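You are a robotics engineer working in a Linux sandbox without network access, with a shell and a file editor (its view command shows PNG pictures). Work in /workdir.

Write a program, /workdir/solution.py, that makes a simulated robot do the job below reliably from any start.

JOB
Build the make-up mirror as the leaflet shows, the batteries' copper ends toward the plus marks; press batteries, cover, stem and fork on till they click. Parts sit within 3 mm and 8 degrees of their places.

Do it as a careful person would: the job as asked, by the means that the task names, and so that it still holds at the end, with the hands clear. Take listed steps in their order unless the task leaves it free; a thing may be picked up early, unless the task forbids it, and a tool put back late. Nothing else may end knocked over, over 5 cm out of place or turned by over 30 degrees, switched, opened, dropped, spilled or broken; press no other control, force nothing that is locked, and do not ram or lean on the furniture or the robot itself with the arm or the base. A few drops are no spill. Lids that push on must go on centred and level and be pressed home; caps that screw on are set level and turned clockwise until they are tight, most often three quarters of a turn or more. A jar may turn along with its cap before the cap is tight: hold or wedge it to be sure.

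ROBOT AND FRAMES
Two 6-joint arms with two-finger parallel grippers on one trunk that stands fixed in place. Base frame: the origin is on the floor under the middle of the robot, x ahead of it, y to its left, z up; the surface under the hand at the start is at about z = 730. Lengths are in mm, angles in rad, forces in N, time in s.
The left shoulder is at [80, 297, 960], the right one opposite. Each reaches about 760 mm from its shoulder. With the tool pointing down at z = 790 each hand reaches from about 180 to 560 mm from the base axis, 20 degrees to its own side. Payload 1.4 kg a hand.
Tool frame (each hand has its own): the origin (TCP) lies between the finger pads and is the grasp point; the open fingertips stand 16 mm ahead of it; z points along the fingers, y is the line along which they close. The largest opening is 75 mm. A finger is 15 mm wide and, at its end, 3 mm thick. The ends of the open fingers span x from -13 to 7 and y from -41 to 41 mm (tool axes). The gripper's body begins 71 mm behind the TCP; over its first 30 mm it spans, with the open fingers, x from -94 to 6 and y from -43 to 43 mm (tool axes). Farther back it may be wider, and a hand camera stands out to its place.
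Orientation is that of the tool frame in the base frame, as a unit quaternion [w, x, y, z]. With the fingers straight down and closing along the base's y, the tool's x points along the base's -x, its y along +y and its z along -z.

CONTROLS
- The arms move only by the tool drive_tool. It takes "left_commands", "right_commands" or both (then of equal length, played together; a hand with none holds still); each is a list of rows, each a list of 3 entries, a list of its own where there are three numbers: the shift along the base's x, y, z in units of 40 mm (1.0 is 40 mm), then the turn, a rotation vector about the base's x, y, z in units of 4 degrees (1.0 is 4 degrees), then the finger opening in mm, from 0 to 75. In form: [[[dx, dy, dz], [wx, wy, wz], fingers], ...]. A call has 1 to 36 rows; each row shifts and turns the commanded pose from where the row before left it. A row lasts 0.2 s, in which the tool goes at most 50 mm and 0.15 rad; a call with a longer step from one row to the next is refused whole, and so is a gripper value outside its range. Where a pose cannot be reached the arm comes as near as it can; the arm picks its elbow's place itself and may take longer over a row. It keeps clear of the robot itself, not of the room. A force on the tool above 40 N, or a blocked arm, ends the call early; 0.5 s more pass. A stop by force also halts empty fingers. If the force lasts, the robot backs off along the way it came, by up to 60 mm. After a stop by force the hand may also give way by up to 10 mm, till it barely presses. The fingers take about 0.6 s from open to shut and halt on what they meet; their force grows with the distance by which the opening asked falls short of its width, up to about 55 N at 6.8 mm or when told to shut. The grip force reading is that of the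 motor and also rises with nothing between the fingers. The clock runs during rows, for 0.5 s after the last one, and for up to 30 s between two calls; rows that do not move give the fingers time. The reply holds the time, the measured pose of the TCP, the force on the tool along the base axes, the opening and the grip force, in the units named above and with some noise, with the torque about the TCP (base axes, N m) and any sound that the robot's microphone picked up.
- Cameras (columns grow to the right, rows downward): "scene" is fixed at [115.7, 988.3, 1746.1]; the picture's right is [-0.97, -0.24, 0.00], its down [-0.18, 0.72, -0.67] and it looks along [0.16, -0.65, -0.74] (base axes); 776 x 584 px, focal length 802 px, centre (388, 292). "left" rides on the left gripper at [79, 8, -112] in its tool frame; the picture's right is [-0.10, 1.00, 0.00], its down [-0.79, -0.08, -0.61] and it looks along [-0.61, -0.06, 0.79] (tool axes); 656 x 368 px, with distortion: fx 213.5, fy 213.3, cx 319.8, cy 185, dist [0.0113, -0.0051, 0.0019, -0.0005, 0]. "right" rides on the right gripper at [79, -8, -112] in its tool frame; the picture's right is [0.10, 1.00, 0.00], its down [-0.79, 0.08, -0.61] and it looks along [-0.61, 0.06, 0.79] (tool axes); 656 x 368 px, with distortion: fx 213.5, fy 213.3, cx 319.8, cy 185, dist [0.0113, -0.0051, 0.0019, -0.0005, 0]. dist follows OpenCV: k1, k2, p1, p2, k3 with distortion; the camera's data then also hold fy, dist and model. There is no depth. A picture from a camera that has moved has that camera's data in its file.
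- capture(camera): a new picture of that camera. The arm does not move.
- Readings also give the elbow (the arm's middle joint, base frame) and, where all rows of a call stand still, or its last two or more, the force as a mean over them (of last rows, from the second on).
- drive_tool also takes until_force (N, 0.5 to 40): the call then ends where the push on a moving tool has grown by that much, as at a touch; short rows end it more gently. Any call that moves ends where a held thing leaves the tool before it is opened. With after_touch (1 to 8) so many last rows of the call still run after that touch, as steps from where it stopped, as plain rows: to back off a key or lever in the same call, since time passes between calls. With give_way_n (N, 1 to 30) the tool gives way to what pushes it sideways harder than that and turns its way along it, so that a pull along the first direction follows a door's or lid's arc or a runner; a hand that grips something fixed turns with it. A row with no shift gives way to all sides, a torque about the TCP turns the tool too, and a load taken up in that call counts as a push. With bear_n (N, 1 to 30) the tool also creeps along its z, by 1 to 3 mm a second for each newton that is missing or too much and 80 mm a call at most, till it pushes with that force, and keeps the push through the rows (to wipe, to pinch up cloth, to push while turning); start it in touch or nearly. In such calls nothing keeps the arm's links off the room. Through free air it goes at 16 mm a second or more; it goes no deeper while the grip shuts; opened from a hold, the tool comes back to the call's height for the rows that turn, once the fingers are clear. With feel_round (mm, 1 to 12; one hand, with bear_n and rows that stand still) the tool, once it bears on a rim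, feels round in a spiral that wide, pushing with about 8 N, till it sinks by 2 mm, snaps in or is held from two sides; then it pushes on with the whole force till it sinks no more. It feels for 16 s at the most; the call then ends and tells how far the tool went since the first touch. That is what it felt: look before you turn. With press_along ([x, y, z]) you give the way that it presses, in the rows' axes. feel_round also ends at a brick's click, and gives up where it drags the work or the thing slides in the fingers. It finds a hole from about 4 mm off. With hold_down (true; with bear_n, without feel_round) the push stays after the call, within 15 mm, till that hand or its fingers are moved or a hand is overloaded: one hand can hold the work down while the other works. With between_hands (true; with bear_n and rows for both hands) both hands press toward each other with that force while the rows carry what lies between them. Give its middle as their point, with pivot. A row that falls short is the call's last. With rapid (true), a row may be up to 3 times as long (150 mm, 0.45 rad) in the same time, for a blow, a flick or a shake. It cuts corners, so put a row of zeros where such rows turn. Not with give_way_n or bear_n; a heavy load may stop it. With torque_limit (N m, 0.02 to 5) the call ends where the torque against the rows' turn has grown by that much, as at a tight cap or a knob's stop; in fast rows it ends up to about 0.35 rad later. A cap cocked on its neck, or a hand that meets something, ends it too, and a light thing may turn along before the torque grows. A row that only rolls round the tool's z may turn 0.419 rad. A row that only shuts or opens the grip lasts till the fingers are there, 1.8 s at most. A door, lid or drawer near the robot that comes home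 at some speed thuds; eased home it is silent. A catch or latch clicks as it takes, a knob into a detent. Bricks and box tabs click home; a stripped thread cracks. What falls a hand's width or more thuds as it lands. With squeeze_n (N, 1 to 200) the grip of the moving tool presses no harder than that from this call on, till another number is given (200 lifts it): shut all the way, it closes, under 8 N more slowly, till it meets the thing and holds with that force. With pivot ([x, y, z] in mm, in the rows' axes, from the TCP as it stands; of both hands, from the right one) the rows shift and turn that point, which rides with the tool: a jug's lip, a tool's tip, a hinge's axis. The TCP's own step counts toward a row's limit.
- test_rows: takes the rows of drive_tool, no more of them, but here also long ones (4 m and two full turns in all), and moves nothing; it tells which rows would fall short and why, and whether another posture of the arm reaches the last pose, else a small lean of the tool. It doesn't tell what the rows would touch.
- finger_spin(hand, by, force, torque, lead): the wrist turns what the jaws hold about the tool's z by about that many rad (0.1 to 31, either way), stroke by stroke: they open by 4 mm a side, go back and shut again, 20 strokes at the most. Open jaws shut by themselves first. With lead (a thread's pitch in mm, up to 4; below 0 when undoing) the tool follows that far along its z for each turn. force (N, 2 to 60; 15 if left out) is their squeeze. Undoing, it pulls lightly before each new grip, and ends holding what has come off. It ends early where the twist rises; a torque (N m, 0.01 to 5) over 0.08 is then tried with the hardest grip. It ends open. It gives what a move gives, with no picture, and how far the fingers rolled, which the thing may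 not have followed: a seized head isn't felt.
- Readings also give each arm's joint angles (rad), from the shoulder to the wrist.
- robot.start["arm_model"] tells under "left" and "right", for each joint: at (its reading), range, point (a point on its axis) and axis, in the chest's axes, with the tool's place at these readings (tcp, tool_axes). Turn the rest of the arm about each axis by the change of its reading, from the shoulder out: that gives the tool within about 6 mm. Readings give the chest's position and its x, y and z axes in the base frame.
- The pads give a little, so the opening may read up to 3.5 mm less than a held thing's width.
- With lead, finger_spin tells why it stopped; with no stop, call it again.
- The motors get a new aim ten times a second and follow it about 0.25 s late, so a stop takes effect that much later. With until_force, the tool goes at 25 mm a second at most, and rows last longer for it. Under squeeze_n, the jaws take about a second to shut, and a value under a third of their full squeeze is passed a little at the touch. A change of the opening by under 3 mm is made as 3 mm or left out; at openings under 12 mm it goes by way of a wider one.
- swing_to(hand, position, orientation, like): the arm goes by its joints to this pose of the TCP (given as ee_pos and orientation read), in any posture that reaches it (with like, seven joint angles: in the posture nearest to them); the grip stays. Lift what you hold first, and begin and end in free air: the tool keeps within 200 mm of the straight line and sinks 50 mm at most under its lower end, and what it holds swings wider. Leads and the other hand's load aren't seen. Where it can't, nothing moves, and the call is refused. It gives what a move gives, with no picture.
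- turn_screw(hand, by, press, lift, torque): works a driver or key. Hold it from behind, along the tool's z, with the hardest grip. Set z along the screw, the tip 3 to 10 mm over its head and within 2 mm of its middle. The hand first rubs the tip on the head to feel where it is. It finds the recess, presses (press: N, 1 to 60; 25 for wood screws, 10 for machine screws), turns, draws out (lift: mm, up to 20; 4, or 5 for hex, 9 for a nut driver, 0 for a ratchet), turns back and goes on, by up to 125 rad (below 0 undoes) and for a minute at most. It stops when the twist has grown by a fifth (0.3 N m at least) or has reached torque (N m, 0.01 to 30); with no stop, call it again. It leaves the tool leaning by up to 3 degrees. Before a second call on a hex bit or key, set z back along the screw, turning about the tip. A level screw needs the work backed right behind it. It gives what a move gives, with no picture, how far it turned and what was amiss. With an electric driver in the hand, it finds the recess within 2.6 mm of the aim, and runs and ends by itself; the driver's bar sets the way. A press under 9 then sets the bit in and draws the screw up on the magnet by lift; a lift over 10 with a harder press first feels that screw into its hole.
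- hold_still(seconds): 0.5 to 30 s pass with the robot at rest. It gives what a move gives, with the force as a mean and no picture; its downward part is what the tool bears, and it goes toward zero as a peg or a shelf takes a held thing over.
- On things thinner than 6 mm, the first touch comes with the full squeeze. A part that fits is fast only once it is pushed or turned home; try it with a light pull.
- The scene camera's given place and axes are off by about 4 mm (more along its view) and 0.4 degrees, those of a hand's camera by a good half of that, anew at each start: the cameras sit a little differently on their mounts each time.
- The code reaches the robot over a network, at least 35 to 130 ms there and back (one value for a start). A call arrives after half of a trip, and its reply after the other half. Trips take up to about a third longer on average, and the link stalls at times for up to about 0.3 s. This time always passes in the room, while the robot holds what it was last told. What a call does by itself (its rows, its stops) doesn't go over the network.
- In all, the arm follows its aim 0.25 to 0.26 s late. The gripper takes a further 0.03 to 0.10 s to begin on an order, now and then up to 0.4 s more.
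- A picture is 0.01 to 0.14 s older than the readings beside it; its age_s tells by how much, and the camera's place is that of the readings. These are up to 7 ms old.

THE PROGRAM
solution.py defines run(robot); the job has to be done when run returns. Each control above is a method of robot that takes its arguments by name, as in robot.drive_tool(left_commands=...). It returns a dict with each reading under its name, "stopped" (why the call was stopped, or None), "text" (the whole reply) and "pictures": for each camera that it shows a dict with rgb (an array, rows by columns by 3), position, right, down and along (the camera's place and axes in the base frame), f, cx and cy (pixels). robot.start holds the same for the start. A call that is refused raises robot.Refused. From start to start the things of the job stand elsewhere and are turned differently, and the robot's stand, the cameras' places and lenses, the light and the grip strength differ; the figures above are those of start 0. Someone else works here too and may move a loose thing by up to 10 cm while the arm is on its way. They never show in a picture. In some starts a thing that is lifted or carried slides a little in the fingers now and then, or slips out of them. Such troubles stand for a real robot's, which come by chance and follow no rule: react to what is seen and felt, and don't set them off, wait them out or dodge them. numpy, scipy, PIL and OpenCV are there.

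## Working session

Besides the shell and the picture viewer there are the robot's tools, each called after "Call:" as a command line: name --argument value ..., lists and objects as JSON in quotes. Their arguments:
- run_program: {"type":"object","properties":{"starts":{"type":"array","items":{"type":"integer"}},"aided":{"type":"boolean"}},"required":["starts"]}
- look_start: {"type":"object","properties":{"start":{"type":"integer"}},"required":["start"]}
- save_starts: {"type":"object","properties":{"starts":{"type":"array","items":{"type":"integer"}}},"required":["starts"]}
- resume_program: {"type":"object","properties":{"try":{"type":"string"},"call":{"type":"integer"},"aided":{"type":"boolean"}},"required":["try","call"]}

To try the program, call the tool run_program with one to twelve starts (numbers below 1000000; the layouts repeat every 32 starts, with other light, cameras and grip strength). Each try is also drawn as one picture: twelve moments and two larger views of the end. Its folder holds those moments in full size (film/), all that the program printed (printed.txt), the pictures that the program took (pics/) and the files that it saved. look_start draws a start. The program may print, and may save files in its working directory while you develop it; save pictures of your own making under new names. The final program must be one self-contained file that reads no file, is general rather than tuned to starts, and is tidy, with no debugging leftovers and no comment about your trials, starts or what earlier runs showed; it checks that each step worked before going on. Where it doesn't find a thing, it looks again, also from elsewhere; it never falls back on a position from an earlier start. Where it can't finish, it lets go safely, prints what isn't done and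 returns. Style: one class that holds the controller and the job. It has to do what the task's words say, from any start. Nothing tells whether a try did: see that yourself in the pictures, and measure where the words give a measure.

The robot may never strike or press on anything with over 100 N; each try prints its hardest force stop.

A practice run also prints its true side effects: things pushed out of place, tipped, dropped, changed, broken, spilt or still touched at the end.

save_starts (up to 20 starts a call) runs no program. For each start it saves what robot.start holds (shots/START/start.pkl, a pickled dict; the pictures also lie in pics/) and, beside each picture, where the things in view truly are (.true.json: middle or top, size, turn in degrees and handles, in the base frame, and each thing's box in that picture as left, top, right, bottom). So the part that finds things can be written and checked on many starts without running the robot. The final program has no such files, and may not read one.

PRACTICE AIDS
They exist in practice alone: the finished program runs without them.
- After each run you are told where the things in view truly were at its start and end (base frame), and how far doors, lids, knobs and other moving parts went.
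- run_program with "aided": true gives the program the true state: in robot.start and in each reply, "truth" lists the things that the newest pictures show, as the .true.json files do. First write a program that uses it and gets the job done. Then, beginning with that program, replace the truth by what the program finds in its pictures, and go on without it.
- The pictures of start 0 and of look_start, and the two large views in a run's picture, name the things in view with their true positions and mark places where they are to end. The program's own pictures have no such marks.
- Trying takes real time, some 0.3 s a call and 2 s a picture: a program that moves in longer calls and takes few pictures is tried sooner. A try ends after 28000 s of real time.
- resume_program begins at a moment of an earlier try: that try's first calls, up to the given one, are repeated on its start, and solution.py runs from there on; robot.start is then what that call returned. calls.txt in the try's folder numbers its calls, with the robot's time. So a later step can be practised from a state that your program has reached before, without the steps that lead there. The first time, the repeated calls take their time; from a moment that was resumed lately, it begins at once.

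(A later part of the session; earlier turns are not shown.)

```bash
cd /workdir && cat src/a_geo.py src/b_shapes.py
```

```text
"""Builds the make-up mirror with two arms, guided by the cameras on the hands.

Lengths are in mm and angles in rad. A pose is a 4 x 4 matrix; most helpers also take stacks of them.
"""
from contextlib import suppress
from itertools import islice
from types import SimpleNamespace as Record

import cv2
import numpy as np
from scipy.spatial.transform import Rotation

PI = np.pi
DEG = PI / 180
HANDS = ('left', 'right')
TABLE = 730.0
BOARD = 740.0
TABLE_EDGE = -204.0  # along the board's y
MAP = 950  # how far maps of the room extend


# ---------------------------------------------------------------- poses

def unit(v):
    return v / np.maximum(norm(v)[..., None], 1e-9)


def norm(v):
    return np.sqrt(np.sum(np.square(v), axis=-1))


def pose(R, p):
    R, p = np.asarray(R, float), np.asarray(p, float)
    T = np.zeros(np.broadcast_shapes(R.shape[:-2], p.shape[:-1]) + (4, 4))
    T[..., :3, :3], T[..., :3, 3], T[..., 3, 3] = R, p, 1
    return T


def inverse(T):
    R = np.swapaxes(T[..., :3, :3], -1, -2)
    return pose(R, -(R @ T[..., :3, 3:])[..., 0])


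def shift(x=0.0, y=0.0, z=0.0):
    return pose(np.eye(3), np.stack(np.broadcast_arrays(x, y, z), -1))


def turn(axis, angle):
    """A turn about the x (0), y (1) or z (2) axis."""
    T = shift(np.zeros(np.shape(angle)))
    i, j = (axis + 1) % 3, (axis + 2) % 3
    T[..., i, i] = T[..., j, j] = np.cos(angle)
    T[..., j, i] = np.sin(angle)
    T[..., i, j] = -np.sin(angle)
    return T


def twist(d):
    """The pose for [shift, rotation vector]."""
    d = np.asarray(d, float)
    R = Rotation.from_rotvec(d[..., 3:].reshape(-1, 3)).as_matrix()
    return pose(R.reshape(d.shape[:-1] + (3, 3)), d[..., :3])


def untwist(T):
    w = Rotation.from_matrix(T[..., :3, :3].reshape(-1, 3, 3)).as_rotvec()
    return np.concatenate([T[..., :3, 3], w.reshape(T.shape[:-2] + (3,))], -1)


def carry(T, points):
    """Points (n x 3) moved by a pose or by each of a stack of poses."""
    return points @ np.swapaxes(T[..., :3, :3], -1, -2) + T[..., None, :3, 3]


def grid(*axes):
    """All combinations of the given values, one flat array for each axis."""
    return [a.ravel() for a in np.meshgrid(*axes, indexing='ij')]


def steps(first, last, step):
    return np.arange(first, last + step / 2, step)


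def in_batches(function, rows):
    """The function's values for many rows, worked out a few at a time to spare memory."""
    return np.concatenate([function(batch) for batch in np.array_split(rows, 1 + len(rows) // 1500)])


# ---------------------------------------------------------------- arms
# Joints: swing, shoulder, elbow, wrist pitch, wrist yaw, wrist roll; the same for both arms.

SHOULDER = {'left': (60.0, 300.0, 960.0), 'right': (60.0, -300.0, 960.0)}
LOWEST = np.array([-2.4, -1.2, 0.52, -1.44, -1.33, -1.96])
HIGHEST = np.array([2.4, 1.9, 2.85, 1.44, 1.33, 1.96])
SLACK = np.array([0.1, 0.1, 0.1, 0.08, 0.15, 0.09])
STIFFNESS = np.array([80e3, 80e3, 80e3, 10e3, 10e3, 10e3])
FRICTION = np.array([0.32, 0.29, 0.2, 0.52, 0.6, 0.62]) * DEG
LOAD_FRICTION = np.array([0, 0.097, 0.095, 0.27, 0.6, 0]) * DEG / 1000
GIVE = np.array([0.06, 0.038, 0.022, 0.21, 0.15, 0]) * DEG / 1000
PLAY = np.array([0.19, 0.09, 0.11, 0.145, 0.19, 0.065]) * DEG
PLAY_TORQUE = np.array([400, 600, 600, 170, 220, 60])
MOST_WARP = 0.15
WEIGHTS = ((1, (0, 0, 132), 14.4), (2, (120, 0, 55), 9.6), (3, (20, 0, -60), 4.6), (4, (0, 0, -30), 3.9), (6, (-40, 0, -85), 7.8))
HIGH = np.array([0, -0.2, 1.75, 1.2, 0, 0])
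JOINT_AXES = (2, 1, 1, 1, 0, 2)
TOOL = shift(-44, 0, -166.3) @ turn(1, PI)


def other_hand(hand):
    return HANDS[hand == 'left']


def joints_from_reading(hand, angles):
    a = np.array(angles, float)[[0, 1, 3, 4, 5, 6]]
    side = 1 if hand == 'left' else -1
    return np.array([-side * a[0], a[1], a[2], a[3], side * (a[4] - PI / 2), side * a[5]])


def links(hand, q):
    """The frames of the six links and of the tool."""
    offsets = (SHOULDER[hand], (20, 0, 0), (0, 0, 264), (245, 0, 60), (0, 0, -74), (0, 0, 0))
    zeros = (0, 0, PI / 2, PI / 2, 0, 0)
    frames, T = [], np.eye(4)
    for k in range(6):
        T = T @ shift(*offsets[k]) @ turn(JOINT_AXES[k], q[..., k] - zeros[k])
        frames.append(T)
    return frames + [T @ TOOL]


def forward(hand, q):
    return links(hand, q)[-1]


def backward(hand, T):
    """The joint angles for a tool pose; a pose beyond reach gives an elbow angle out of range."""
    W = T @ inverse(TOOL)
    x, y, z = np.moveaxis(W[..., :3, 3] - SHOULDER[hand], -1, 0)
    swing = np.arctan2(y, x)
    Q = turn(2, -swing) @ W
    pitch = np.arctan2(Q[..., 0, 2], Q[..., 2, 2])
    out, up = np.hypot(x, y) - 20 + 74 * np.sin(pitch), z + 74 * np.cos(pitch)
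    upper, fore, crook = 264, np.hypot(245, 60), np.arctan2(60, 245)
    bend = np.arccos(np.clip((out ** 2 + up ** 2 - upper ** 2 - fore ** 2) / (2 * upper * fore), -1, 1))
    lean = np.arctan2(out, up) - np.arctan2(fore * np.sin(bend), upper + fore * np.cos(bend))
    return np.stack([swing, lean, bend + crook, pitch - lean - bend - crook + PI,
                     -np.arcsin(np.clip(Q[..., 1, 2], -1, 1)), np.arctan2(Q[..., 1, 0], Q[..., 1, 1])], -1)


def leeway(q):
    """How far the nearest joint is from its limit; negative beyond it."""
    return np.minimum(q - LOWEST, HIGHEST - q).min(-1)


def within_range(q):
    """The posture next to q that the motors can take. Shoulder and wrist make up for an elbow that can't be so straight."""
    unbent = np.maximum(LOWEST[2] - SLACK[2] - q[..., 2:3], 0)
    return np.clip(q - unbent * (0, 0.49, 0, 0.51, 0, 0), LOWEST - SLACK, HIGHEST + SLACK)


def warp(hand, q, foot):
    """The change of the joints that goes with a small twist of the arm's foot; that of a stretched arm is limited."""
    at = shift(*SHOULDER[hand])
    by = (backward(hand, at @ twist(foot / 1000) @ inverse(at) @ forward(hand, q)) - q) * 1000
    return by * MOST_WARP / np.maximum(np.abs(by).max(-1, keepdims=True), MOST_WARP)


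def flex(torques):
    """How far the motors run ahead of their joints under these torques."""
    return GIVE * torques + PLAY * np.tanh(torques / PLAY_TORQUE)


def jacobian(hand, q, point):
    """How a point that rides with the tool shifts and turns with each joint (6 x 6)."""
    frames = links(hand, q)
    axes = np.array([frames[k][:3, JOINT_AXES[k]] for k in range(6)])
    return np.vstack([np.cross(axes, point - np.array([f[:3, 3] for f in frames[:6]])).T, axes.T])


def burden(hand, q):
    """The torque of the arm's own weight on each joint."""
    frames = links(hand, q)
    weights = [(k, carry(frames[k], np.array([at]))[0], np.array([0, 0, -load])) for k, at, load in WEIGHTS]
    return np.array([sum(np.cross(at - frames[j][:3, 3], force) @ frames[j][:3, JOINT_AXES[j]] for k, at, force in weights if k >= j)
                     for j in range(6)])


def hand_balls(hand, gap):
    """Balls [x, y, z, radius] in the tool's frame that stand for the hand; those of the fingers have no radius."""
    z = np.r_[steps(-4, 16, 4), steps(-60, -10, 10)]
    slanted = np.interp(z, [-45, -42, -35, -20, 0, 16], [-94, -75, -55, -34, -14, -3])
    outline = np.vstack([np.c_[7 + 0 * z, z], np.c_[slanted, z], np.c_[(7 + slanted) / 2, z],
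                         [[-27, -13], [-41, -25], [-55, -35], [-80, -43], [-94, -45]]])
    thick = np.interp(outline[:, 1], [-50, -40, -20, 0, 16], [26, 21, 12, 5, 2.5])
    balls = [np.c_[outline[:, 0], s * (gap / 2 + t), outline[:, 1], 0 * thick] for s in (-1, 1) for t in (0 * thick, thick)]
    x, y = grid(steps(-86, -2, 14), steps(-35, 35, 14))
    balls.append(np.c_[x, y, 0 * x - 74, 0 * x + 10])
    side = 8 if hand == 'left' else -8
    balls.append([[-44, 0, z, 31] for z in (-100, -125, -150, -175)] + [[-80, 0, -95, 18], [87, side, -121, 18]]
                 + [[x, side * x / 87, -121, 9] for x in (-5, 10, 25, 40, 55, 70)])
    return np.vstack(balls)


ARM_BALLS = {1: np.array([[0, 0, 0, 66]] + [[0, 0, z, 48] for z in (60, 130, 200, 264)], float),
             2: np.array([[35, 0, 55, 52]] + [[x, 0, 60, 42] for x in (90, 130, 170, 210, 245)], float),
             3: np.array([[0, 0, -35, 38], [0, 0, -74, 38], [45, 0, -74, 35], [70, 0, -74, 38]], float)}


def arm_balls(hand, q, on_tool):
    """Centres and radii of the balls of an arm in the postures q, with those that ride on its tool."""
    frames = links(hand, q)
    groups = [(frames[k], b) for k, b in ARM_BALLS.items()] + [(frames[-1], on_tool)]
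    return np.concatenate([carry(T, b[:, :3]) for T, b in groups], -2), np.concatenate([b[:, 3] for _, b in groups])


# ---------------------------------------------------------------- shapes
# A shape is a list of convex solids and a table of short bits of edge. The columns of the table are:
# place, direction, the normals of the two faces that meet there, material, length.

PLAIN, PINK, BLUE, WHITE, BRASS, GREEN, COPPER, STEEL, INK = range(9)


def edge_bits(starts, ends, first, second, material, step):
    rows = [np.zeros((0, 14))]
    for a, b, m, n in zip(starts, ends, first, second):
        length = norm(b - a)
        count = max(1, round(length / step))
        if length > 0.3:
            rows += [np.r_[a + (b - a) * u, (b - a) / length, m, n, material, length / count] for u in (np.arange(count) + 0.5) / count]
    return np.vstack(rows)


def loft(low, high, material=PLAIN, edges='lhs', step=2.5):
    """The convex solid between two rings of corners; edges names those that show: low, high, sides."""
    next_low, next_high = np.roll(low, -1, 0), np.roll(high, -1, 0)
    sides = unit(np.cross(next_high - low, high - next_low))
    bottom, top = (s * unit(np.cross(a - a[0], b - a[0]).sum(0)) + 0 * sides
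                   for s, a, b in ((-1, low, next_low), (1, high, next_high)))
    corners, normals = np.vstack([low, high]), np.vstack([sides, bottom[:1], top[:1]])
    kinds = {'l': (low, next_low, sides, bottom), 'h': (high, next_high, sides, top), 's': (low, high, np.roll(sides, 1, 0), sides)}
    bits = [np.zeros((0, 14))] + [edge_bits(*kinds[k], material, step) for k in edges]
    solid = Record(planes=np.c_[normals, (corners @ normals.T).max(0)], corners=corners, material=material)
    return Record(solids=[solid], bits=np.vstack(bits))


def outline(corners, material=PLAIN, normal=(0, 0, 1), step=2.5):
    """A closed line that shows on a face."""
    normals = np.array(normal, float) + 0 * corners
    return Record(solids=[], bits=edge_bits(corners, np.roll(corners, -1, 0), normals, normals, material, step))


def circle(radius, z, count=32):
    a = (np.arange(count) + 0.5) * 2 * PI / count
    return np.c_[radius * np.cos(a), radius * np.sin(a), z + 0 * a]


def oblong(x, y, z):
    (x0, x1), (y0, y1) = (sorted(v) if np.ndim(v) else (-v, v) for v in (x, y))
    return np.array([[x0, y0, z], [x1, y0, z], [x1, y1, z], [x0, y1, z]], float)


def box(x, y, z, *look, **more):
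    """Each of x, y and z is a range, or the half of one about zero."""
    z0, z1 = z if np.ndim(z) else (-z, z)
    return loft(oblong(x, y, z0), oblong(x, y, z1), *look, **more)


def cone(r0, z0, r1, z1, *look, count=32, **more):
    return loft(circle(r0, z0, count), circle(r1, z1, count), *look, **more)


def placed(T, shape):
    R = T[:3, :3]
    bits = shape.bits.copy()
    bits[:, :12] = (bits[:, :12].reshape(-1, 3) @ R.T).reshape(-1, 12)
    bits[:, :3] += T[:3, 3]
    solids = [Record(planes=np.c_[s.planes[:, :3] @ R.T, s.planes[:, 3] + s.planes[:, :3] @ R.T @ T[:3, 3]],
                     corners=carry(T, s.corners), material=s.material) for s in shape.solids]
    return Record(solids=solids, bits=bits)


def joined(*shapes):
    solids = [s for shape in shapes for s in shape.solids]
    corners = np.vstack([s.corners for s in solids])
    return Record(solids=solids, bits=np.vstack([s.bits for s in shapes]), planes=np.vstack([s.planes for s in solids]),
                  firsts=np.cumsum([0] + [len(s.planes) for s in solids[:-1]]), corners=corners, low=corners.min(0), high=corners.max(0))


def distance(shape, points):
    """A lower bound of the distance from the shape; negative inside it."""
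    def least(batch):
        return np.maximum.reduceat(batch @ shape.planes[:, :3].T - shape.planes[:, 3], shape.firsts, 1).min(1)

    return in_batches(least, points.reshape(-1, 3)).reshape(points.shape[:-1])


def screened(shape, points, eye, grow):
    """Which of the points the shape, grown by so much, hides from the eye."""
    height = points @ shape.planes[:, :3].T - shape.planes[:, 3] - grow
    rise = (eye - points) @ shape.planes[:, :3].T
    rise[np.abs(rise) < 1e-9] = 1e-9
    crossing = -height / rise
    enter = np.maximum.reduceat(np.where(rise < 0, crossing, 0), shape.firsts, -1)
    leave = np.minimum.reduceat(np.where(rise > 0, crossing, 1), shape.firsts, -1)
    return (np.maximum(enter, 0) < np.minimum(leave, 1)).any(-1)


def peg_shape(x, y, low, high, material=STEEL):
    return [box(x, y, (low, high - 1.5), material, 'hs', 1.5),
            loft(oblong(x, y, high - 1.5), oblong(x - 1.4, y - 1.4, high), material, 'h', 1.5)]


def base_shape():
    """x runs from the batteries to the ring for the dish."""
    def rim(z):
        return np.vstack([circle(22, z)[8 * k:8 * k + 8] + (83 * sx, 33 * sy, 0)
                          for k, (sx, sy) in enumerate([(1, 1), (-1, 1), (-1, -1), (1, -1)])])
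    pieces = [loft(rim(0.8), rim(21.7), PINK), *peg_shape(6, 6, 22, 37), placed(shift(64), cone(27.7, 22, 27.7, 28, count=16, edges=''))]
    pieces += [placed(shift(64), outline(circle(r, z), PLAIN, circle(out, 0))) for r, out in ((24.8, -1), (27.7, 1)) for z in (22, 28)]
    cross = np.vstack([carry(turn(2, k * PI / 2), np.array([[5, -1.2, 22], [5, 1.2, 22], [1.2, 1.2, 22]])) for k in range(4)])
    for s in (-1, 1):
        pieces += [placed(shift(-42, 37 * s), outline(cross, INK, step=1.5)),
                   placed(shift(-86, 37 * s), outline(oblong(5, 1.2, 22), INK, step=1.5)),
                   box((-64 + 26 * s, -64 + 30 * s), 24, (22, 36))]
        for y in (-13, 13):
            cradle = [box(3, 7.4, (22, 26), PLAIN, 'h')] + [box(3, (7.4 * t, 10.4 * t), (22, 33.5), PLAIN, 'hs') for t in (-1, 1)]
            pieces += [placed(shift(-64 + 17 * s, y), piece) for piece in cradle]
    return joined(*pieces)


def fork_shape():
    pieces = [cone(13, 0, 13, 18.2, BRASS), box(72, 8.2, (18.2, 26), BRASS), SOCKET]
    for s in (-1, 1):
        pieces.append(box((62 * s, 72 * s), 9, (26, 78), BRASS, 's'))
        pieces += [placed(shift(67 * s, y), piece) for y in (-6.25, 6.25) for piece in peg_shape(5, 2.75, 78, 100, BRASS)]
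    return joined(*pieces)


def mirror_pins():
    pin = []
    for x0, x1, y, material in ((54, 61.5, 6, PINK), (61.5, 71, 3, STEEL)):
        rings = [oblong((x0, x1 - bevel), y - bevel, z) for z, bevel in ((-10, 1.4), (-8.5, 0), (8.5, 0), (10, 1.4))]
        pin += [loft(low, high, material, edges, 1.5) for low, high, edges in zip(rings, rings[1:], ('l', 'lhs', 'h'))]
    return [placed(turn(2, a), piece) for a in (0, PI) for piece in pin]


def mirror_shape():
    disc = [cone(55, -7, 55, 7, PINK, count=64)] + [outline(circle(45, 7.3 * s, 64), PLAIN, (0, 0, s)) for s in (-1, 1)]
    return joined(*[placed(turn(0, PI / 2), piece) for piece in disc], *mirror_pins())


def finger_shape(gap):
    """Both fingers and the body behind them, in the tool's frame."""
    levels = [oblong((x, 7), (0, t), z) for z, x, t in ((-62, -94, 26), (-42, -75, 22), (-20, -34, 12), (0, -14, 5), (16, -3, 2.5))]
    pieces = [loft(a, b, edges='') for a, b in zip(levels, levels[1:])]
    return joined(*[placed(shift(0, gap / 2), p) for p in pieces], *[placed(np.diag([1, -1, 1, 1]) @ shift(0, gap / 2), p) for p in pieces],
                  box((-94, 6), 43, (-105, -62), edges=''))


SOCKET = outline(oblong(6.3, 6.3, 0), PLAIN, (0, 0, -1), 1.5)
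STEM_ENDS = [*peg_shape(6, 6, 84, 99), SOCKET]
SHAPES = {
    'board': joined(loft(oblong(228, 48, -10), oblong(328.5, 148.3, 0), BLUE, 'h', 5), box(330, 150, (-10, 0), edges='')),
    'fittings': joined(box((-236, -224), (84, 96), (0, 12)),
                       *[box((x - 3, x + 3), (y - 10.5, y + 10.5), (0, 12)) for x in (-232, -198) for y in (-55, -105)]),
    'base': base_shape(),
    'battery': joined(*[placed(turn(1, PI / 2), piece)
                        for piece in (cone(7, -25, 7, 10, GREEN, count=24), cone(7, 10, 7, 24, COPPER, 'hs', count=24))]),
    'cover': joined(box(33.5, 27.5, (0, 23.6), WHITE)),
    'dish': joined(cone(23.3, 0, 23.3, 6, WHITE, 'ls'), cone(23.3, 6, 28.7, 24, WHITE, 'hs'), outline(circle(25.2, 24))),
    'stem': joined(cone(15, 0, 15, 18, BRASS), cone(15, 18, 9, 26, BRASS, 'hs'), cone(9, 26, 9, 78, BRASS, 's'),
                   cone(9, 78, 13, 82, BRASS, 'ls'), cone(13, 82, 13, 84, BRASS), *STEM_ENDS),
    'fork': fork_shape(),
    'mirror': mirror_shape(),
    'rack': joined(*[box((62 * s, 72 * s), 9, (0, 62)) for s in (-1, 1)]),
    'leaflet': joined(loft(oblong(210, (-96, -93), 0), oblong(210, (49, 52), 265), WHITE), box(110, (-90, 96), (0, 3), edges='')),
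    'stand': joined(box((-110, 165), 470, (780, 846), edges=''), box((-70, 30), 50, (846, 1800), edges='')),
    'fence': joined(box((-110, 166), 470, (774, 860), edges='')),
    'unseen parts': joined(box((150, 1200), 900, (700, 860), edges='')),
    'unseen leaflet': joined(loft(oblong((520, 1200), 900, 730), oblong((670, 1200), 900, 1000), edges='')),
}
RACK, RACKED = shift(225, 85), shift(225, 85, 59)  # the rack and the mirror in it, on the board
SCREENING = ('base', 'battery', 'cover', 'dish', 'stem', 'fork', 'mirror', 'rack', 'leaflet', 'stand')

# The parts that are nearly round: the axis, the few edges that show how they are rolled about it, and the evidence needed for that.
ROUND = {kind: Record(axis=axis, least=least, marks=joined(Record(solids=SHAPES[kind].solids, bits=bits))) for kind, axis, least, bits in (
    ('stem', 2, 1, joined(*STEM_ENDS).bits), ('mirror', 1, 12, joined(*mirror_pins()).bits))}

# How well a thing's outline has to fit a picture for it to count as seen.
LEAST_SCORE = {'board': 0.3, 'base': 0.28, 'battery': 0.24, 'cover': 0.3, 'dish': 0.28, 'stem': 0.17, 'fork': 0.2, 'mirror': 0.21}

# The ways in which a thing lies on the board, each with the range of turns about the vertical through which it is sought.
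RESTS = {
    'base': [(turn(2, -PI / 2), 180)],
    'battery': [(shift(z=7), 360)],
    'cover': [(np.eye(4), 180)],
    'dish': [(np.eye(4), 10)],
    'stem': [(shift(-45, 0, 15) @ turn(1, PI / 2), 360), (np.eye(4), 90)],
    'fork': [(shift(0, 40, 13) @ turn(0, PI / 2), 360), (np.eye(4), 180)],
    'mirror': [(shift(z=7) @ turn(0, PI / 2), 180)],
}


def middle_of(kind, T):
    return carry(T, SHAPES[kind].bits[:, :3].mean(0, keepdims=True))[..., 0, :]


def fenced(centres, radii):
    """How far the balls of an arm, but for the shoulder's, stay from the zone about the stand that the robot won't enter."""
    return (distance(SHAPES['fence'], centres) - radii)[..., 1:].min(-1)


def swung(degrees):
    """How the board moves when it is drawn by the rack: it swings about the point across from that."""
    return inverse(RACK) @ turn(2, -degrees * DEG) @ RACK


def tipped(kind, T):
    """The pose T of a resting part, and after it poses in which the part is tipped up on an edge and falls back to it."""
    lean, way = grid(np.array([9, 18]) * DEG, steps(0, 315, 45) * DEG)
    middle = shift(*middle_of(kind, T))
    poses = middle @ np.vstack([np.eye(4)[None], turn(2, way) @ turn(0, lean) @ turn(2, -way)]) @ inverse(middle) @ T
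    lowest = carry(poses, SHAPES[kind].corners)[..., 2].min(1)
    return shift(z=lowest[0] - lowest) @ poses


def surface_balls(kind, T):
    """Points spread over the edges of a part that has the pose T, as balls with no radius."""
    points = SHAPES[kind].bits[:, :3]
    points = points[np.unique(np.floor(points / 9), axis=0, return_index=True)[1]]
    return np.c_[carry(T, points), np.zeros(len(points))]



# ---------------------------------------------------------------- how the parts are held and where they go

PARTS = {'first battery': 'battery', 'second battery': 'battery', 'cover': 'cover', 'dish': 'dish',
         'stem': 'stem', 'fork': 'fork', 'mirror': 'mirror'}
TALL = ('stem', 'fork', 'mirror')
DOWN = turn(0, PI)

# The turns that leave a part as good as it was.
ALIKE = {'battery': turn(0, steps(-60, 60, 10) * DEG), 'dish': turn(2, steps(0, 350, 10) * DEG), 'stem': turn(2, steps(0, 270, 90) * DEG),
         'cover': turn(2, np.array([0, PI])), 'fork': turn(2, np.array([0, PI])), 'mirror': np.eye(4)[None]}

# For each kind of part: the lift that frees it where it starts; the heights over its seat at which it meets the rim, below
# which the seat has caught it and below which it is in as far as it goes without force; how much wider than it the fingers
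# open to take it and to let it go; how hard they squeeze; its weight; the height in it at which it is pressed, if it
# clicks; how hard it may be pressed while it is held.
HANDLING = {kind: Record(**dict(zip('frees rim caught rests take leave squeeze weight top bears'.split(), values))) for kind, values in {
    'battery': (8, 10, 6.8, 5.5, 18, 7, 45, 0.25, 7, 33),
    'cover': (8, 14, 9.5, 5.5, 20, 14, 25, 0.3, 24, 23),
    'dish': (8, 6, 3.6, 1.6, 18, 14, 15, 0.3, None, 0),
    'stem': (8, 15, 9.5, 5, 24, 16, 200, 1.0, 99, 23),
    'fork': (8, 15, 9.5, 5, 22, 16, 200, 0.9, 26, 0),
    'mirror': (24, 22, 14, 3.5, 22, 18, 50, 1.4, None, 0)}.items()}
PRESSES = (3, 8, 13, 18, 23, 28, 33)

# By how many degrees the fingers may come at a part aslant: about the tool's x, and about its z.
# For the mirror it is about its pins, which jam in their slots from 7 degrees on, and about the vertical.
SLANTS = {'battery': ((0,), steps(-24, 24, 12)), 'cover': (steps(-16, 16, 8), (-8, 0, 8)), 'dish': (steps(-20, 20, 10), (0,)),
          'stem': ((0,), steps(-30, 30, 10)), 'fork': ((-12, 0, 12), steps(-24, 24, 12)), 'mirror': ((-4.5, 0, 4.5), steps(-12, 12, 2))}

# How a part may well come to lie in the fingers otherwise than planned: turns in its own frame and in the tool's.
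MISHOLDS = {'stem': [(turn(2, a * DEG), np.eye(4)) for a in (-8, 8)], 'fork': [(np.eye(4), turn(1, a * DEG)) for a in (-4, 4)]}

# By how many degrees a part is turned at each try to seat it: pictures hardly show how the stem's square ends lie.
TRIED_TURNS = dict.fromkeys(PARTS, (0,) * 7) | {'stem': (0, 0, 5, -5, 0, 9, -9, 3, -3, 0), 'fork': (0, 0, 2, -2, 0, 3, -3)}
HOVER = 12.0
BACK = 45.0
DETOUR = 1.5
HOPELESS = 20.0
MOST_DRAWN = 45.0
LOOSE_GRIP = 14


def pinches(frames, width, tilts, depth, cost=0.0, seats=True):
    """Holds that pinch each frame's origin along its y, so far ahead of the TCP, with the tool tilted from the frame's z."""
    frames = frames.reshape(-1, 4, 4)
    k, tilt, flip = grid(np.arange(len(frames)), tilts, (0, PI))
    holds = np.zeros(len(k), [('pose', float, (4, 4)), ('width', float), ('depth', float), ('cost', float), ('seats', bool)])
    holds['pose'] = frames[k] @ turn(1, tilt * DEG) @ turn(2, flip) @ shift(z=-depth)
    holds['width'], holds['depth'], holds['cost'], holds['seats'] = width, depth, np.broadcast_to(cost, len(frames))[k], seats
    return holds


def grips(kind):
    """The ways to hold a part. Each has the tool's pose in the part's frame; some are only good for moving it about."""
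    quarter, points = turn(2, PI / 2), SHAPES[kind].bits[::3, :3]
    if kind == 'battery':
        along, roll = grid((-4, 0, 4), steps(-30, 30, 10))
        ends, rolls = grid((-20, -14, 0, 14, 20), (-24, -12, 0, 12, 24))
        aside, lean = grid((-4, 0, 4), (-12, 0, 12))
        holds = [pinches(shift(along) @ turn(0, roll * DEG) @ DOWN, 14, steps(-36, 36, 12), 10, 0.05 * np.abs(along)),
                 pinches(shift(ends) @ turn(0, rolls * DEG) @ DOWN, 14, steps(-63, 63, 7), 10, 0.3 + (ends / 20) ** 4, False),
                 pinches(shift(0, aside) @ quarter @ turn(0, lean * DEG) @ DOWN, 50, steps(-60, 60, 10),
                         10, 0.5 + 0.2 * np.abs(aside), False)]
    elif kind == 'cover':
        holds = [pinches(shift(z=16) @ T @ DOWN, width, steps(-48, 48, 8), 8, cost)
                 for T, width, cost in ((np.eye(4), 55, 0), (quarter, 67, 2.0))]
    elif kind == 'dish':
        around = turn(2, steps(0, 345, 15) * DEG)
        holds = [pinches(shift(z=22) @ around[:12] @ DOWN, 57, steps(-60, 60, 10), 4),
                 pinches(around @ shift(0, 26, 18) @ turn(0, -0.2) @ DOWN, 3, steps(-60, 60, 15), 10, 1.0, False)]
    elif kind == 'stem':
        height, around = grid((42, 54, 66), steps(0, 350, 10))
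        holds = [pinches(shift(z=height) @ turn(2, around * DEG) @ turn(1, PI / 2), 18, steps(-50, 60, 10), 5, 0.5),
                 pinches(shift(z=9) @ turn(2, steps(0, 345, 15) * DEG) @ turn(1, PI / 2), 30, steps(-60, 60, 15), 6, 1.0, False),
                 pinches(shift(z=92) @ np.array([np.eye(4), quarter]) @ DOWN, 12, steps(-30, 30, 10), 10)]
    elif kind == 'fork':
        side, height = grid((-67, 67), (45, 58, 70))
        holds = [pinches(shift(side, 0, height) @ quarter @ DOWN, 10, steps(-140, 140, 10), 7, 0.5 + 0.01 * (height - 45)),
                 pinches(shift(np.array([-38, 38]), 0, 23) @ turn(0, PI / 2), 8,
                         np.r_[steps(-45, 45, 15), steps(135, 225, 15)], 8, 1.0, False)]
    else:
        around, aside = grid(steps(-90, 90, 6), steps(-30, 30, 15))
        frames = {lap: turn(1, around * DEG) @ shift(aside, 0, np.sqrt(55 ** 2 - aside ** 2) - lap / 2) @ DOWN for lap in (22, 34)}
        holds = [pinches(T, 14, (0,), 16 - lap / 2, (aside / 60) ** 2 + (T[:, 0, 3] / 35) ** 2 + (34 - lap) / 20)
                 for lap, T in frames.items()]
        points = np.vstack([points] + [SHAPES['fork'].bits[:, :3] - (x, 0, 83) for x in (-3, 3)])
    holds = np.concatenate(holds)
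    hands = {width: finger_shape(width + 1.5) for width in np.unique(holds['width'])}
    return holds[[kind == 'dish' or distance(hands[h['width']], carry(inverse(h['pose']), points)).min() > 0 for h in holds]]
```

```bash
cd /workdir && cat src/c_vision.py
```

```text
# ---------------------------------------------------------------- pictures
# A view holds a picture, its lens, the camera's pose in the room and, as screens, the shapes that block its sight.

def ramp(x, zero, one):
    return np.clip((x - zero) / (one - zero), 0, 1)


def material_maps(image):
    """How much each pixel looks like each material, from 0 to 255."""
    r, g, b = np.moveaxis(image, -1, 0)
    total = r + g + b
    warm, green = (r - b) / (total + 0.1), (g - (r + b) / 2) / (total + 0.1)
    yellow = cv2.GaussianBlur(np.log((g + 0.03) ** 2 / ((r + 0.03) * (b + 0.03))), (0, 0), 0.6)
    floor = (np.abs(warm) > 0.08) & (total > 0.8)
    if floor.sum() > 2000:
        light, yellow = total / np.percentile(total[floor], 60), yellow - np.median((yellow + 0.06 * (warm < 0))[floor])
    else:
        light, yellow = total / 2, yellow - 0.13
    blue = ramp(warm, -0.02, -0.09) * ramp(green, 0.08, 0.04)
    wood = ramp(warm, 0.07, 0.13) * ramp(green, -0.025, -0.005)
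    maps = {BLUE: blue, PINK: (1 - blue) * (1 - wood) * ramp(total, 0.45, 0.9),
            WHITE: ramp(np.abs(warm - 0.012), 0.085, 0.045) * ramp(light, 0.4, 0.7) * ramp(green, 0.06, 0.03),
            BRASS: ramp(warm, 0.02, 0.08) * (0.25 + 0.75 * ramp(yellow, 0.03, 0.14)),
            GREEN: ramp(green, 0.05, 0.11) * ramp(warm, 0.1, 0.03),
            COPPER: ramp(warm, 0.05, 0.15) * np.maximum(ramp(green, 0.005, -0.02), 0.6 * ramp(light, 0.8, 0.55))}
    return {material: np.rint(255 * m).astype(np.uint8) for material, m in maps.items()}


def develop(picture):
    image = cv2.GaussianBlur(np.asarray(picture['rgb'], np.float32) / 255, (0, 0), 0.6)
    return dict(image=image, maps=material_maps(image), dist=picture['dist'],
                focal=np.array([picture['f'], picture['fy']]), centre=np.array([picture['cx'], picture['cy']]) - 0.5)


def project(view, points):
    """Pixels of points that are given in the camera's frame."""
    x, y = np.moveaxis(points[..., :2] / np.maximum(points[..., 2:], 1e-3), -1, 0)
    k1, k2, p1, p2, k3 = view.dist
    r = np.minimum(x * x + y * y, 4.0)
    gain = 1 + r * (k1 + r * (k2 + r * k3))
    bent = np.stack([x * gain + 2 * p1 * x * y + p2 * (r + 2 * x * x), y * gain + p1 * (r + 2 * y * y) + 2 * p2 * x * y], -1)
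    return bent * view.focal + view.centre


def in_picture(view, points, border=3):
    pixels = project(view, points)
    return (points[..., 2] > 20) & ((pixels > border) & (pixels < np.array(view.image.shape[1::-1]) - 1 - border)).all(-1)


def sample(image, pixels):
    pixels = pixels.astype(np.float32)
    return cv2.remap(image, pixels[..., 0], pixels[..., 1], cv2.INTER_LINEAR, borderMode=cv2.BORDER_REPLICATE)


def unscreened(view, points, but=None, more=0.0):
    """Which points, given in the camera's frame, no screen of the view hides; that named by but is left out."""
    centres = carry(inverse(view.camera), view.balls[:, :3])
    ahead = unit(points) @ centres.T
    along = np.clip(ahead, 0, norm(points)[:, None])
    free = (along * (along - 2 * ahead) + norm(centres) ** 2 > view.balls[:, 3] ** 2).all(1)
    for name, shape, T, grow in view.screens:
        if name != but and free.any():
            grow += more
            back = inverse(T) @ view.camera
            local = carry(back, points[free])
            ends = (np.array([shape.low - grow, shape.high + grow])[:, None] - local) / (back[:3, 3] - local + 1e-9)
            near = np.maximum(ends.min(0).max(1), 0) < np.minimum(ends.max(0).min(1), 1)
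            free[np.flatnonzero(free)[near]] = ~screened(shape, local[near], back[:3, 3], grow)
    return free


def visible_bits(view, name, shape, M):
    """The bits of edge that show when the shape has the pose M in the camera's frame, about one for every two pixels."""
    eye = inverse(M)[:3, 3]
    bits = shape.bits
    rays = unit(eye - bits[:, :3])
    a, b = (rays * bits[:, 6:9]).sum(1), (rays * bits[:, 9:12]).sum(1)
    bend = (bits[:, 6:9] * bits[:, 9:12]).sum(1)
    rim = a * b < 0
    i = np.flatnonzero(rim | (((bend < 0.85) | (bend > 0.99999)) & (a > 0) & (b > 0)))
    i = i[in_picture(view, carry(M, bits[i, :3]))]
    points = carry(M, bits[i, :3])
    pixels = project(view, points)
    along = (project(view, points + 0.1 * bits[i, 3:6] @ M[:3, :3].T) - pixels) * 10
    run = np.cumsum(np.minimum(norm(along) * bits[i, 13], 6))
    keep = np.flatnonzero(np.diff(run // 2, prepend=0) > 0)
    length = np.diff(run[keep], prepend=0)
    free = ~screened(shape, bits[i[keep], :3], eye, -0.25)
    free[free] = unscreened(view, points[keep[free]], name)
    keep, i = keep[free], i[keep[free]]
    across = unit(along[keep])[:, ::-1] * (1, -1)
    normal = unit(np.abs(b[i])[:, None] * bits[i, 6:9] + np.abs(a[i])[:, None] * bits[i, 9:12])
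    outward = project(view, points[keep] + 0.1 * normal @ M[:3, :3].T) - pixels[keep]
    across *= np.where((across * outward).sum(1) < 0, -1, 1)[:, None]
    return Record(local=bits[i, :3], points=points[keep], pixels=pixels[keep], across=across, rim=rim[i],
                  material=bits[i, 12].astype(int), length=length[free])


def edge_evidence(view, seen, offsets):
    """For each bit and each offset across it: the colour step there, and how well it fits the bit, from 0 to 1."""
    pitch = offsets[1] - offsets[0]
    near, far = max(1, round(1 / pitch)), max(1, round(2.5 / pitch))
    wide = offsets[0] + pitch * np.arange(-far, len(offsets) + far)
    pixels = seen.pixels[:, None] + wide[:, None] * seen.across[:, None]
    beside = seen.across[:, None, ::-1] * (1, -1)
    colours = sum(sample(view.image, pixels + k * beside) for k in (-1, 0, 1)) / 3

    def rise(profile, span):
        return profile[:, far + span:len(wide) - far + span] - profile[:, far - span:len(wide) - far - span]

    step = norm(rise(colours, near))
    strength = 1 - np.exp(-np.maximum(step - 0.02, 0) / 0.15)
    fit = 0.45 * strength
    for material, likeness in view.maps.items():
        mine = seen.rim & (seen.material == material)
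        if mine.any():
            fit[mine] = strength[mine] * np.maximum(0.35 - 0.65 * rise(sample(likeness, pixels[mine]) / 255, far), 0)
    return step, fit


def gather(terms, D, reach, pitch):
    """Stacks the evidence of all terms about the pose D, with how each bit moves across itself as D is twisted."""
    offsets = steps(-reach, reach, pitch)
    rows = []
    for view, name, shape, before, after in terms:
        seen = visible_bits(view, name, shape, before @ D @ after)
        if len(seen.local):
            pull = np.stack([((project(view, seen.points + 0.1 * axis) - seen.pixels) * seen.across).sum(1) * 10
                             for axis in (before @ D)[:3, :3].T], 1)
            rows.append((np.c_[pull, np.cross(carry(after, seen.local), pull)], np.minimum(seen.length, 3) / 3, seen.rim,
                         *edge_evidence(view, seen, offsets)))
    if not rows:
        return None
    J, weight, rim, step, fit = (np.concatenate(column) for column in zip(*rows))
    return Record(J=J, weight=weight, rim=rim, step=step, fit=fit, offsets=offsets)


def search(found, prior, gone, random):
    """The twist that best lays the bits on the evidence, found by breeding random tries."""
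    pick = random.permutation(len(found.J))[:350]
    J, weight = found.J[pick], found.weight[pick] * min(1.0, 60 / found.weight[pick].sum())
    pitch, reach = found.offsets[1] - found.offsets[0], found.offsets[-1]
    moved = (J.T * weight) @ J / weight.sum()
    best = np.zeros((1, 6))
    for spread, brood, keep in ((0.4, 1200, 40), (0.2, 20, 30), (0.1, 20, 16), (0.05, 25, 8), (0.025, 30, 1)):
        blur = max(0.4 * spread * reach / pitch, 0.6)
        table = cv2.GaussianBlur(cv2.dilate(found.fit[pick], np.ones((1, int(blur) * 2 + 1))), (0, 1), blur)
        table = np.pad(table, ((0, 0), (1, 1)), constant_values=table.mean()) * weight[:, None]
        root = np.linalg.cholesky(np.linalg.inv(3 * moved / (spread * reach) ** 2 + prior * (0.4 / spread)))
        tries = np.vstack([best, np.repeat(best, brood, 0) + random.normal(size=(len(best) * brood, 6)) @ root.T])
        columns = np.clip(np.rint((tries @ J.T + reach) / pitch).astype(int) + 1, 0, table.shape[1] - 1)
        score = table[np.arange(len(J)), columns].sum(1) - 0.5 * (((tries + gone) @ prior) * (tries + gone)).sum(1)
        best = tries[np.argsort(-score)[:keep]]
    return best[0]


def polish(found, prior, gone):
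    """The twist that draws the bits onto their nearest fitting colour steps, and the information that these give.
    Blur makes a whole outline look a little too wide or too narrow, which is fitted as a seventh value."""
    a, b, c = found.step[:, :-2], found.step[:, 1:-1], found.step[:, 2:]
    peak = (b >= a) & (b > c)
    reach, pitch = found.offsets[-1], found.offsets[1] - found.offsets[0]
    at = np.where(peak, found.offsets[1:-1] + pitch * 0.5 * (a - c) / np.minimum(a - 2 * b + c, -1e-6), 0)
    merit = peak * found.fit[:, 1:-1]
    choice = np.arange(len(at)), (merit * np.exp(-(at / reach) ** 2 * 1.5)).argmax(1)
    at, d, J, prior = at[choice], np.zeros(7), np.c_[found.J, found.rim], np.pad(prior, (0, 1))
    for scale in (reach / 2, reach / 4, 0.5, 0.5):
        weight = found.weight * merit[choice] / (1 + ((at - J @ d) / scale) ** 2)
        information = (J.T * weight) @ J + np.diag([0] * 6 + [0.3 ** -2])
        d = np.linalg.solve(information + prior, J.T @ (weight * at) - prior[:, :6] @ gone)
    hits = merit[choice] * np.exp(-0.5 * ((at - J @ d) / 0.7) ** 2)
    return d[:6], (information - np.outer(information[6], information[6]) / information[6, 6])[:6, :6], hits


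def register(terms, spread, random):
    """Fits one pose D to the pictures, given that it lies about so far (6 values or a covariance) from none.

    A term (view, name, shape, before, after) says that the shape shows at before @ D @ after in the view's camera.
    The result's score is the mean fit of the outline, from 0 to 1, its support the count of bits that were seen,
    and its merit the evidence for it less what its unlikeliness costs."""
    cover = np.diag(np.square(spread)) if np.ndim(spread) == 1 else spread
    prior, D = np.linalg.inv(cover), np.eye(4)
    nothing = Record(pose=D, score=0.0, support=0.0, merit=-99.0, information=np.zeros((6, 6)))
    found = gather(terms, D, 1, 1)
    if found is None:
        return nothing
    reach = np.clip(2.8 * np.sqrt(np.percentile(((found.J @ cover) * found.J).sum(1), 80)), 4, 60)
    while reach >= 4 and found is not None:
        D = D @ twist(search(gather(terms, D, round(reach), 1.0), prior, untwist(D), random))
        found, reach = gather(terms, D, 1, 1), reach / 3
    for reach in (3, 2, 2):
        found = gather(terms, D, reach, 0.5)
        if found is None:
            return nothing
        d, information, hits = polish(found, prior, untwist(D))
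        D = D @ twist(d)
    evidence, support = hits @ found.weight, found.weight.sum()
    return Record(pose=D, score=evidence / (found.weight @ np.where(found.rim, 1, 0.45)), support=support, information=information,
                  merit=evidence * min(1, 60 / support) - 0.5 * untwist(D) @ prior @ untwist(D))


def roll_shown(view, kind, M):
    """The turn about its axis by which a nearly round part shows in a view to be rolled from the pose M, if it clearly is."""
    part, rolls, merits = ROUND[kind], steps(-44, 44, 2) * DEG, []
    if kind == 'mirror' and abs(unit(M[:3, 3]) @ M[:3, 1]) < 0.25:
        return np.eye(4)
    for roll in rolls:
        seen, merit = visible_bits(view, kind, part.marks, M @ turn(part.axis, roll)), 0.0
        for sign in (1, -1) if len(seen.local) else ():
            merit += sign * edge_evidence(view, seen, steps(-1, 1, 0.5))[1].mean(1) @ np.minimum(seen.length, 4)
            seen.across = seen.across[:, ::-1] * (1, -1)
        merits.append(merit)
    roll, evidence = rolls[np.argmax(merits)], max(merits) - merits[len(rolls) // 2]
    return turn(part.axis, roll * (evidence > part.least + 4 * abs(roll)))


# ---------------------------------------------------------------- finding things

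def relief(things):
    """A map of the heights of the table and of all that is low in the given shapes and poses, one pixel to the mm."""
    heights = np.full((2 * MAP, 2 * MAP), TABLE, np.float32)
    solids = [carry(T, s.corners) for shape, T in things for s in shape.solids]
    for corners in sorted(solids, key=lambda c: c[:, 2].max()):
        top = corners[:, 2].max()
        if top < BOARD + 50:
            cv2.fillConvexPoly(heights, cv2.convexHull(np.rint(corners[:, :2] + MAP).astype(np.int32)), top + (top > BOARD + 1))
    return heights


def ground(heights, points):
    """The heights of a relief under the points."""
    pixels = np.clip(np.rint(points[..., :2] + MAP), 0, 2 * MAP - 1).astype(int)
    return heights[pixels[..., 1], pixels[..., 0]]


def settled(heights, kind, T):
    """The pose in which a thing comes to rest on a relief when it is let down from the pose T."""
    middle = middle_of(kind, T)
    for reach in (0.12, 0.12, 0.12, 0.12, 0.03):
        tilts = shift(*middle) @ twist(np.c_[np.zeros((81, 3)), np.transpose(grid(*[np.linspace(-reach, reach, 9)] * 2)), np.zeros(81)])
        tries = tilts @ shift(*-middle) @ T
        points = carry(tries, SHAPES[kind].bits[::2, :3])
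        lifts = (ground(heights, points) - points[..., 2]).max(1)
        best = np.argmin(lifts + 2 * norm(untwist(tilts)[:, 3:]))
        T, middle = shift(z=lifts[best]) @ tries[best], middle + (0, 0, lifts[best])
    return T


def plan(views, points, materials, but=None):
    """For each material, how much the points (rows by columns) look like it on the whole; and how many views show them."""
    sums, count = np.zeros((len(materials),) + points.shape[:2], np.float32), np.zeros(points.shape[:2], np.float32)
    for view in views:
        local = carry(inverse(view.camera), points)
        free = in_picture(view, local)
        free[free] = unscreened(view, local[free], but, 3.0)
        pixels, weight = project(view, local), free * np.minimum(1, (380 / norm(local)) ** 2)
        sums += weight * np.array([sample(view.maps[m], pixels) for m in materials]) / 255
        count += weight
    return sums / np.maximum(count, 0.3), count


def stamp(polygons, pitch, size, grow=0):
    """A picture of convex polygons, grown by so much, about its middle."""
    picture = np.zeros((8 * size + 4, 8 * size + 4), np.uint8)
    for corners in polygons:
        hull = cv2.convexHull(np.rint(corners[:, :2] * 4 / pitch + 4 * size + 1.5).astype(np.int32))
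        cv2.fillConvexPoly(picture, hull, 1)
        cv2.polylines(picture, [hull], True, 1, 1 + round(8 * grow / pitch))
    return cv2.resize(picture.astype(np.float32), (2 * size + 1, 2 * size + 1), interpolation=cv2.INTER_AREA)


def likely_places(views, solids, period, frame, points, allowed, count, but=None, rim=(5, 15)):
    """Poses on the level of a frame, with their scores, at which the footprint of solids best fits the views' colours."""
    xs, ys, pitch = points[0, :, 0], points[:, 0, 1], points[0, 1, 0] - points[0, 0, 0]
    materials = sorted({s.material for s in solids} & set(views[0].maps))
    likeness, seen = plan(views, carry(frame, points), materials, but)
    seen = np.minimum(seen / 0.3, 1)
    size, angles = int((max(norm(s.corners[:, :2]).max() for s in solids) + rim[1]) / pitch) + 1, np.arange(0, period, 6) * DEG
    scores = np.zeros((len(angles), len(ys), len(xs)))
    for k, angle in enumerate(angles):
        for material, layer in zip(materials, likeness):
            polygons = [carry(turn(2, angle), s.corners) for s in solids if s.material == material]
            inside, around = stamp(polygons, pitch, size), stamp(polygons, pitch, size, rim[1]) - stamp(polygons, pitch, size, rim[0])
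            for sign, kernel in ((1, inside), (-1, around)):
                total, share = (cv2.filter2D(m, -1, kernel / kernel.sum(), borderType=cv2.BORDER_CONSTANT) for m in (layer, seen))
                scores[k] += sign * allowed * total / np.maximum(share, 0.6) / len(materials)
    places = []
    for _ in range(count):
        k, row, column = np.unravel_index(scores.argmax(), scores.shape)
        places.append((scores[k, row, column], frame @ shift(xs[column], ys[row]) @ turn(2, angles[k])))
        apart = np.abs((angles - angles[k] + period * DEG / 2) % (period * DEG) - period * DEG / 2)
        scores[(apart < 45 * DEG)[:, None, None] & (np.hypot(xs[None] - xs[column], ys[:, None] - ys[row]) < 30)] = -1
    return places


def best_views(views, name, point, count):
    """Those of the views that show the point best, from different sides."""
    def shows(view):
        local = carry(inverse(view.camera), point[None])
        return in_picture(view, local, 12)[0] and unscreened(view, local, name)[0]

    left, chosen = [v for v in views if shows(v)], []
    while left and len(chosen) < count:
        rays, taken = ([v.camera[:3, 3] - point for v in group] for group in (left, chosen))
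        alike = [max([unit(r) @ unit(t) for t in taken] + [0]) for r in rays]
        chosen.append(left.pop(np.argmin(norm(np.array(rays)) * (1 + np.array(alike) ** 8))))
    return chosen


def fit_thing(views, name, kind, T, spread, random):
    """Fits a thing that stands near the pose T; the spread is that of its middle, along and about the room's axes."""
    middle = shift(*middle_of(kind, T))
    fit = register([(v, name, SHAPES[kind], inverse(v.camera) @ middle, inverse(middle) @ T) for v in views], spread, random)
    fit.pose = middle @ fit.pose @ inverse(middle) @ T
    return fit


def level(xs, ys):
    return np.stack(np.broadcast_arrays(xs[None], ys[:, None], 0.0), -1)


def seek(views, board, heights, name, kind, random, around=None, reach=0, known=(), count=4):
    """Fits of a thing that lies on a relief: at the known poses, and within reach of a point or else on and near the board."""
    if around is None:
        points = level(steps(-480, 480, 4), steps(TABLE_EDGE, 330, 4))
        allowed = norm(np.maximum(np.abs(points[..., :2]) - (330, 150), 0)) < 125
    else:
        x, y, _ = carry(inverse(board), around[None])[0]
        wide = reach + norm(SHAPES[kind].high - SHAPES[kind].low) / 2 + 15
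        points = level(steps(x - wide, x + wide, 2.5), steps(max(y - wide, TABLE_EDGE), y + wide, 2.5))
        allowed = norm(points[..., :2] - (x, y)) < reach
    floor = cv2.GaussianBlur(ground(heights, carry(board, points)), (0, 0), 4) - BOARD
    places, fits = [], []
    for rest, period in RESTS[kind]:
        solids = placed(rest, SHAPES[kind]).solids
        height = max(solids, key=lambda s: np.ptp(s.corners, axis=0).prod()).corners[:, 2].mean()
        solids = [s for s in solids if s.corners[:, 2].min() < height < s.corners[:, 2].max()]
        points[..., 2] = floor + height
        places += [(likeness, place @ rest)
                   for likeness, place in likely_places(views, solids, period, board, points, allowed, count, name)]
    most = max(likeness for likeness, _ in places)
    places = [(likeness, settled(heights, kind, T)) for likeness, T in places if likeness > max(0.12, 0.6 * most)]
    for likeness, T in places + [(most, T) for T in known]:
        fits.append(fit_thing(best_views(views, name, middle_of(kind, T), 4), name, kind, T,
                              np.r_[4, 4, 2.5, np.array([5, 5, 6]) * DEG], random))
        fits[-1].merit = fits[-1].score * min(1, fits[-1].support / 60) + 0.3 * likeness
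    return fits


def find_board(views):
    points = level(steps(0, 900, 8), steps(-700, 700, 8))
    place = likely_places(views, SHAPES['board'].solids, 180, shift(z=BOARD), points, 1, 1, rim=(5, 50))[0][1]
    return place @ turn(2, PI if place[1, 0] > 0 else 0)


def find_leaflet(views, board, random):
    """The leaflet leans back from its lower edge, which shows as the near side of a white patch on the table."""
    points = level(steps(-450, 450, 5), steps(120, 420, 5)) + (0, 0, TABLE - BOARD)
    white = plan(views, carry(board, points), [WHITE], 'leaflet')[0][0]
    sheet = [oblong(210, (-96, -76), 0)]
    before = [oblong(240, (-120, -98), 0), oblong((-240, -215), (-98, -76), 0), oblong((215, 240), (-98, -76), 0)]
    angles = steps(-36, 36, 1.5) * DEG
    kernels = [[stamp([carry(turn(2, a), p + (0, 96, 0)) for p in polygons], 5, 52) for polygons in (sheet, before)] for a in angles]
    scores = np.array([cv2.filter2D(white, -1, a / a.sum() - b / b.sum(), borderType=cv2.BORDER_CONSTANT) for a, b in kernels])
    k, row, column = np.unravel_index(scores.argmax(), scores.shape)
    T = board @ shift(*points[row, column]) @ turn(2, angles[k]) @ shift(0, 96)
    return fit_thing(best_views(views, 'leaflet', carry(T, np.array([[0, -60, 70]]))[0], 6), 'leaflet', 'leaflet', T,
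                     np.r_[6, 10, 0.5, np.array([0.1, 0.1, 2]) * DEG], random).pose
```

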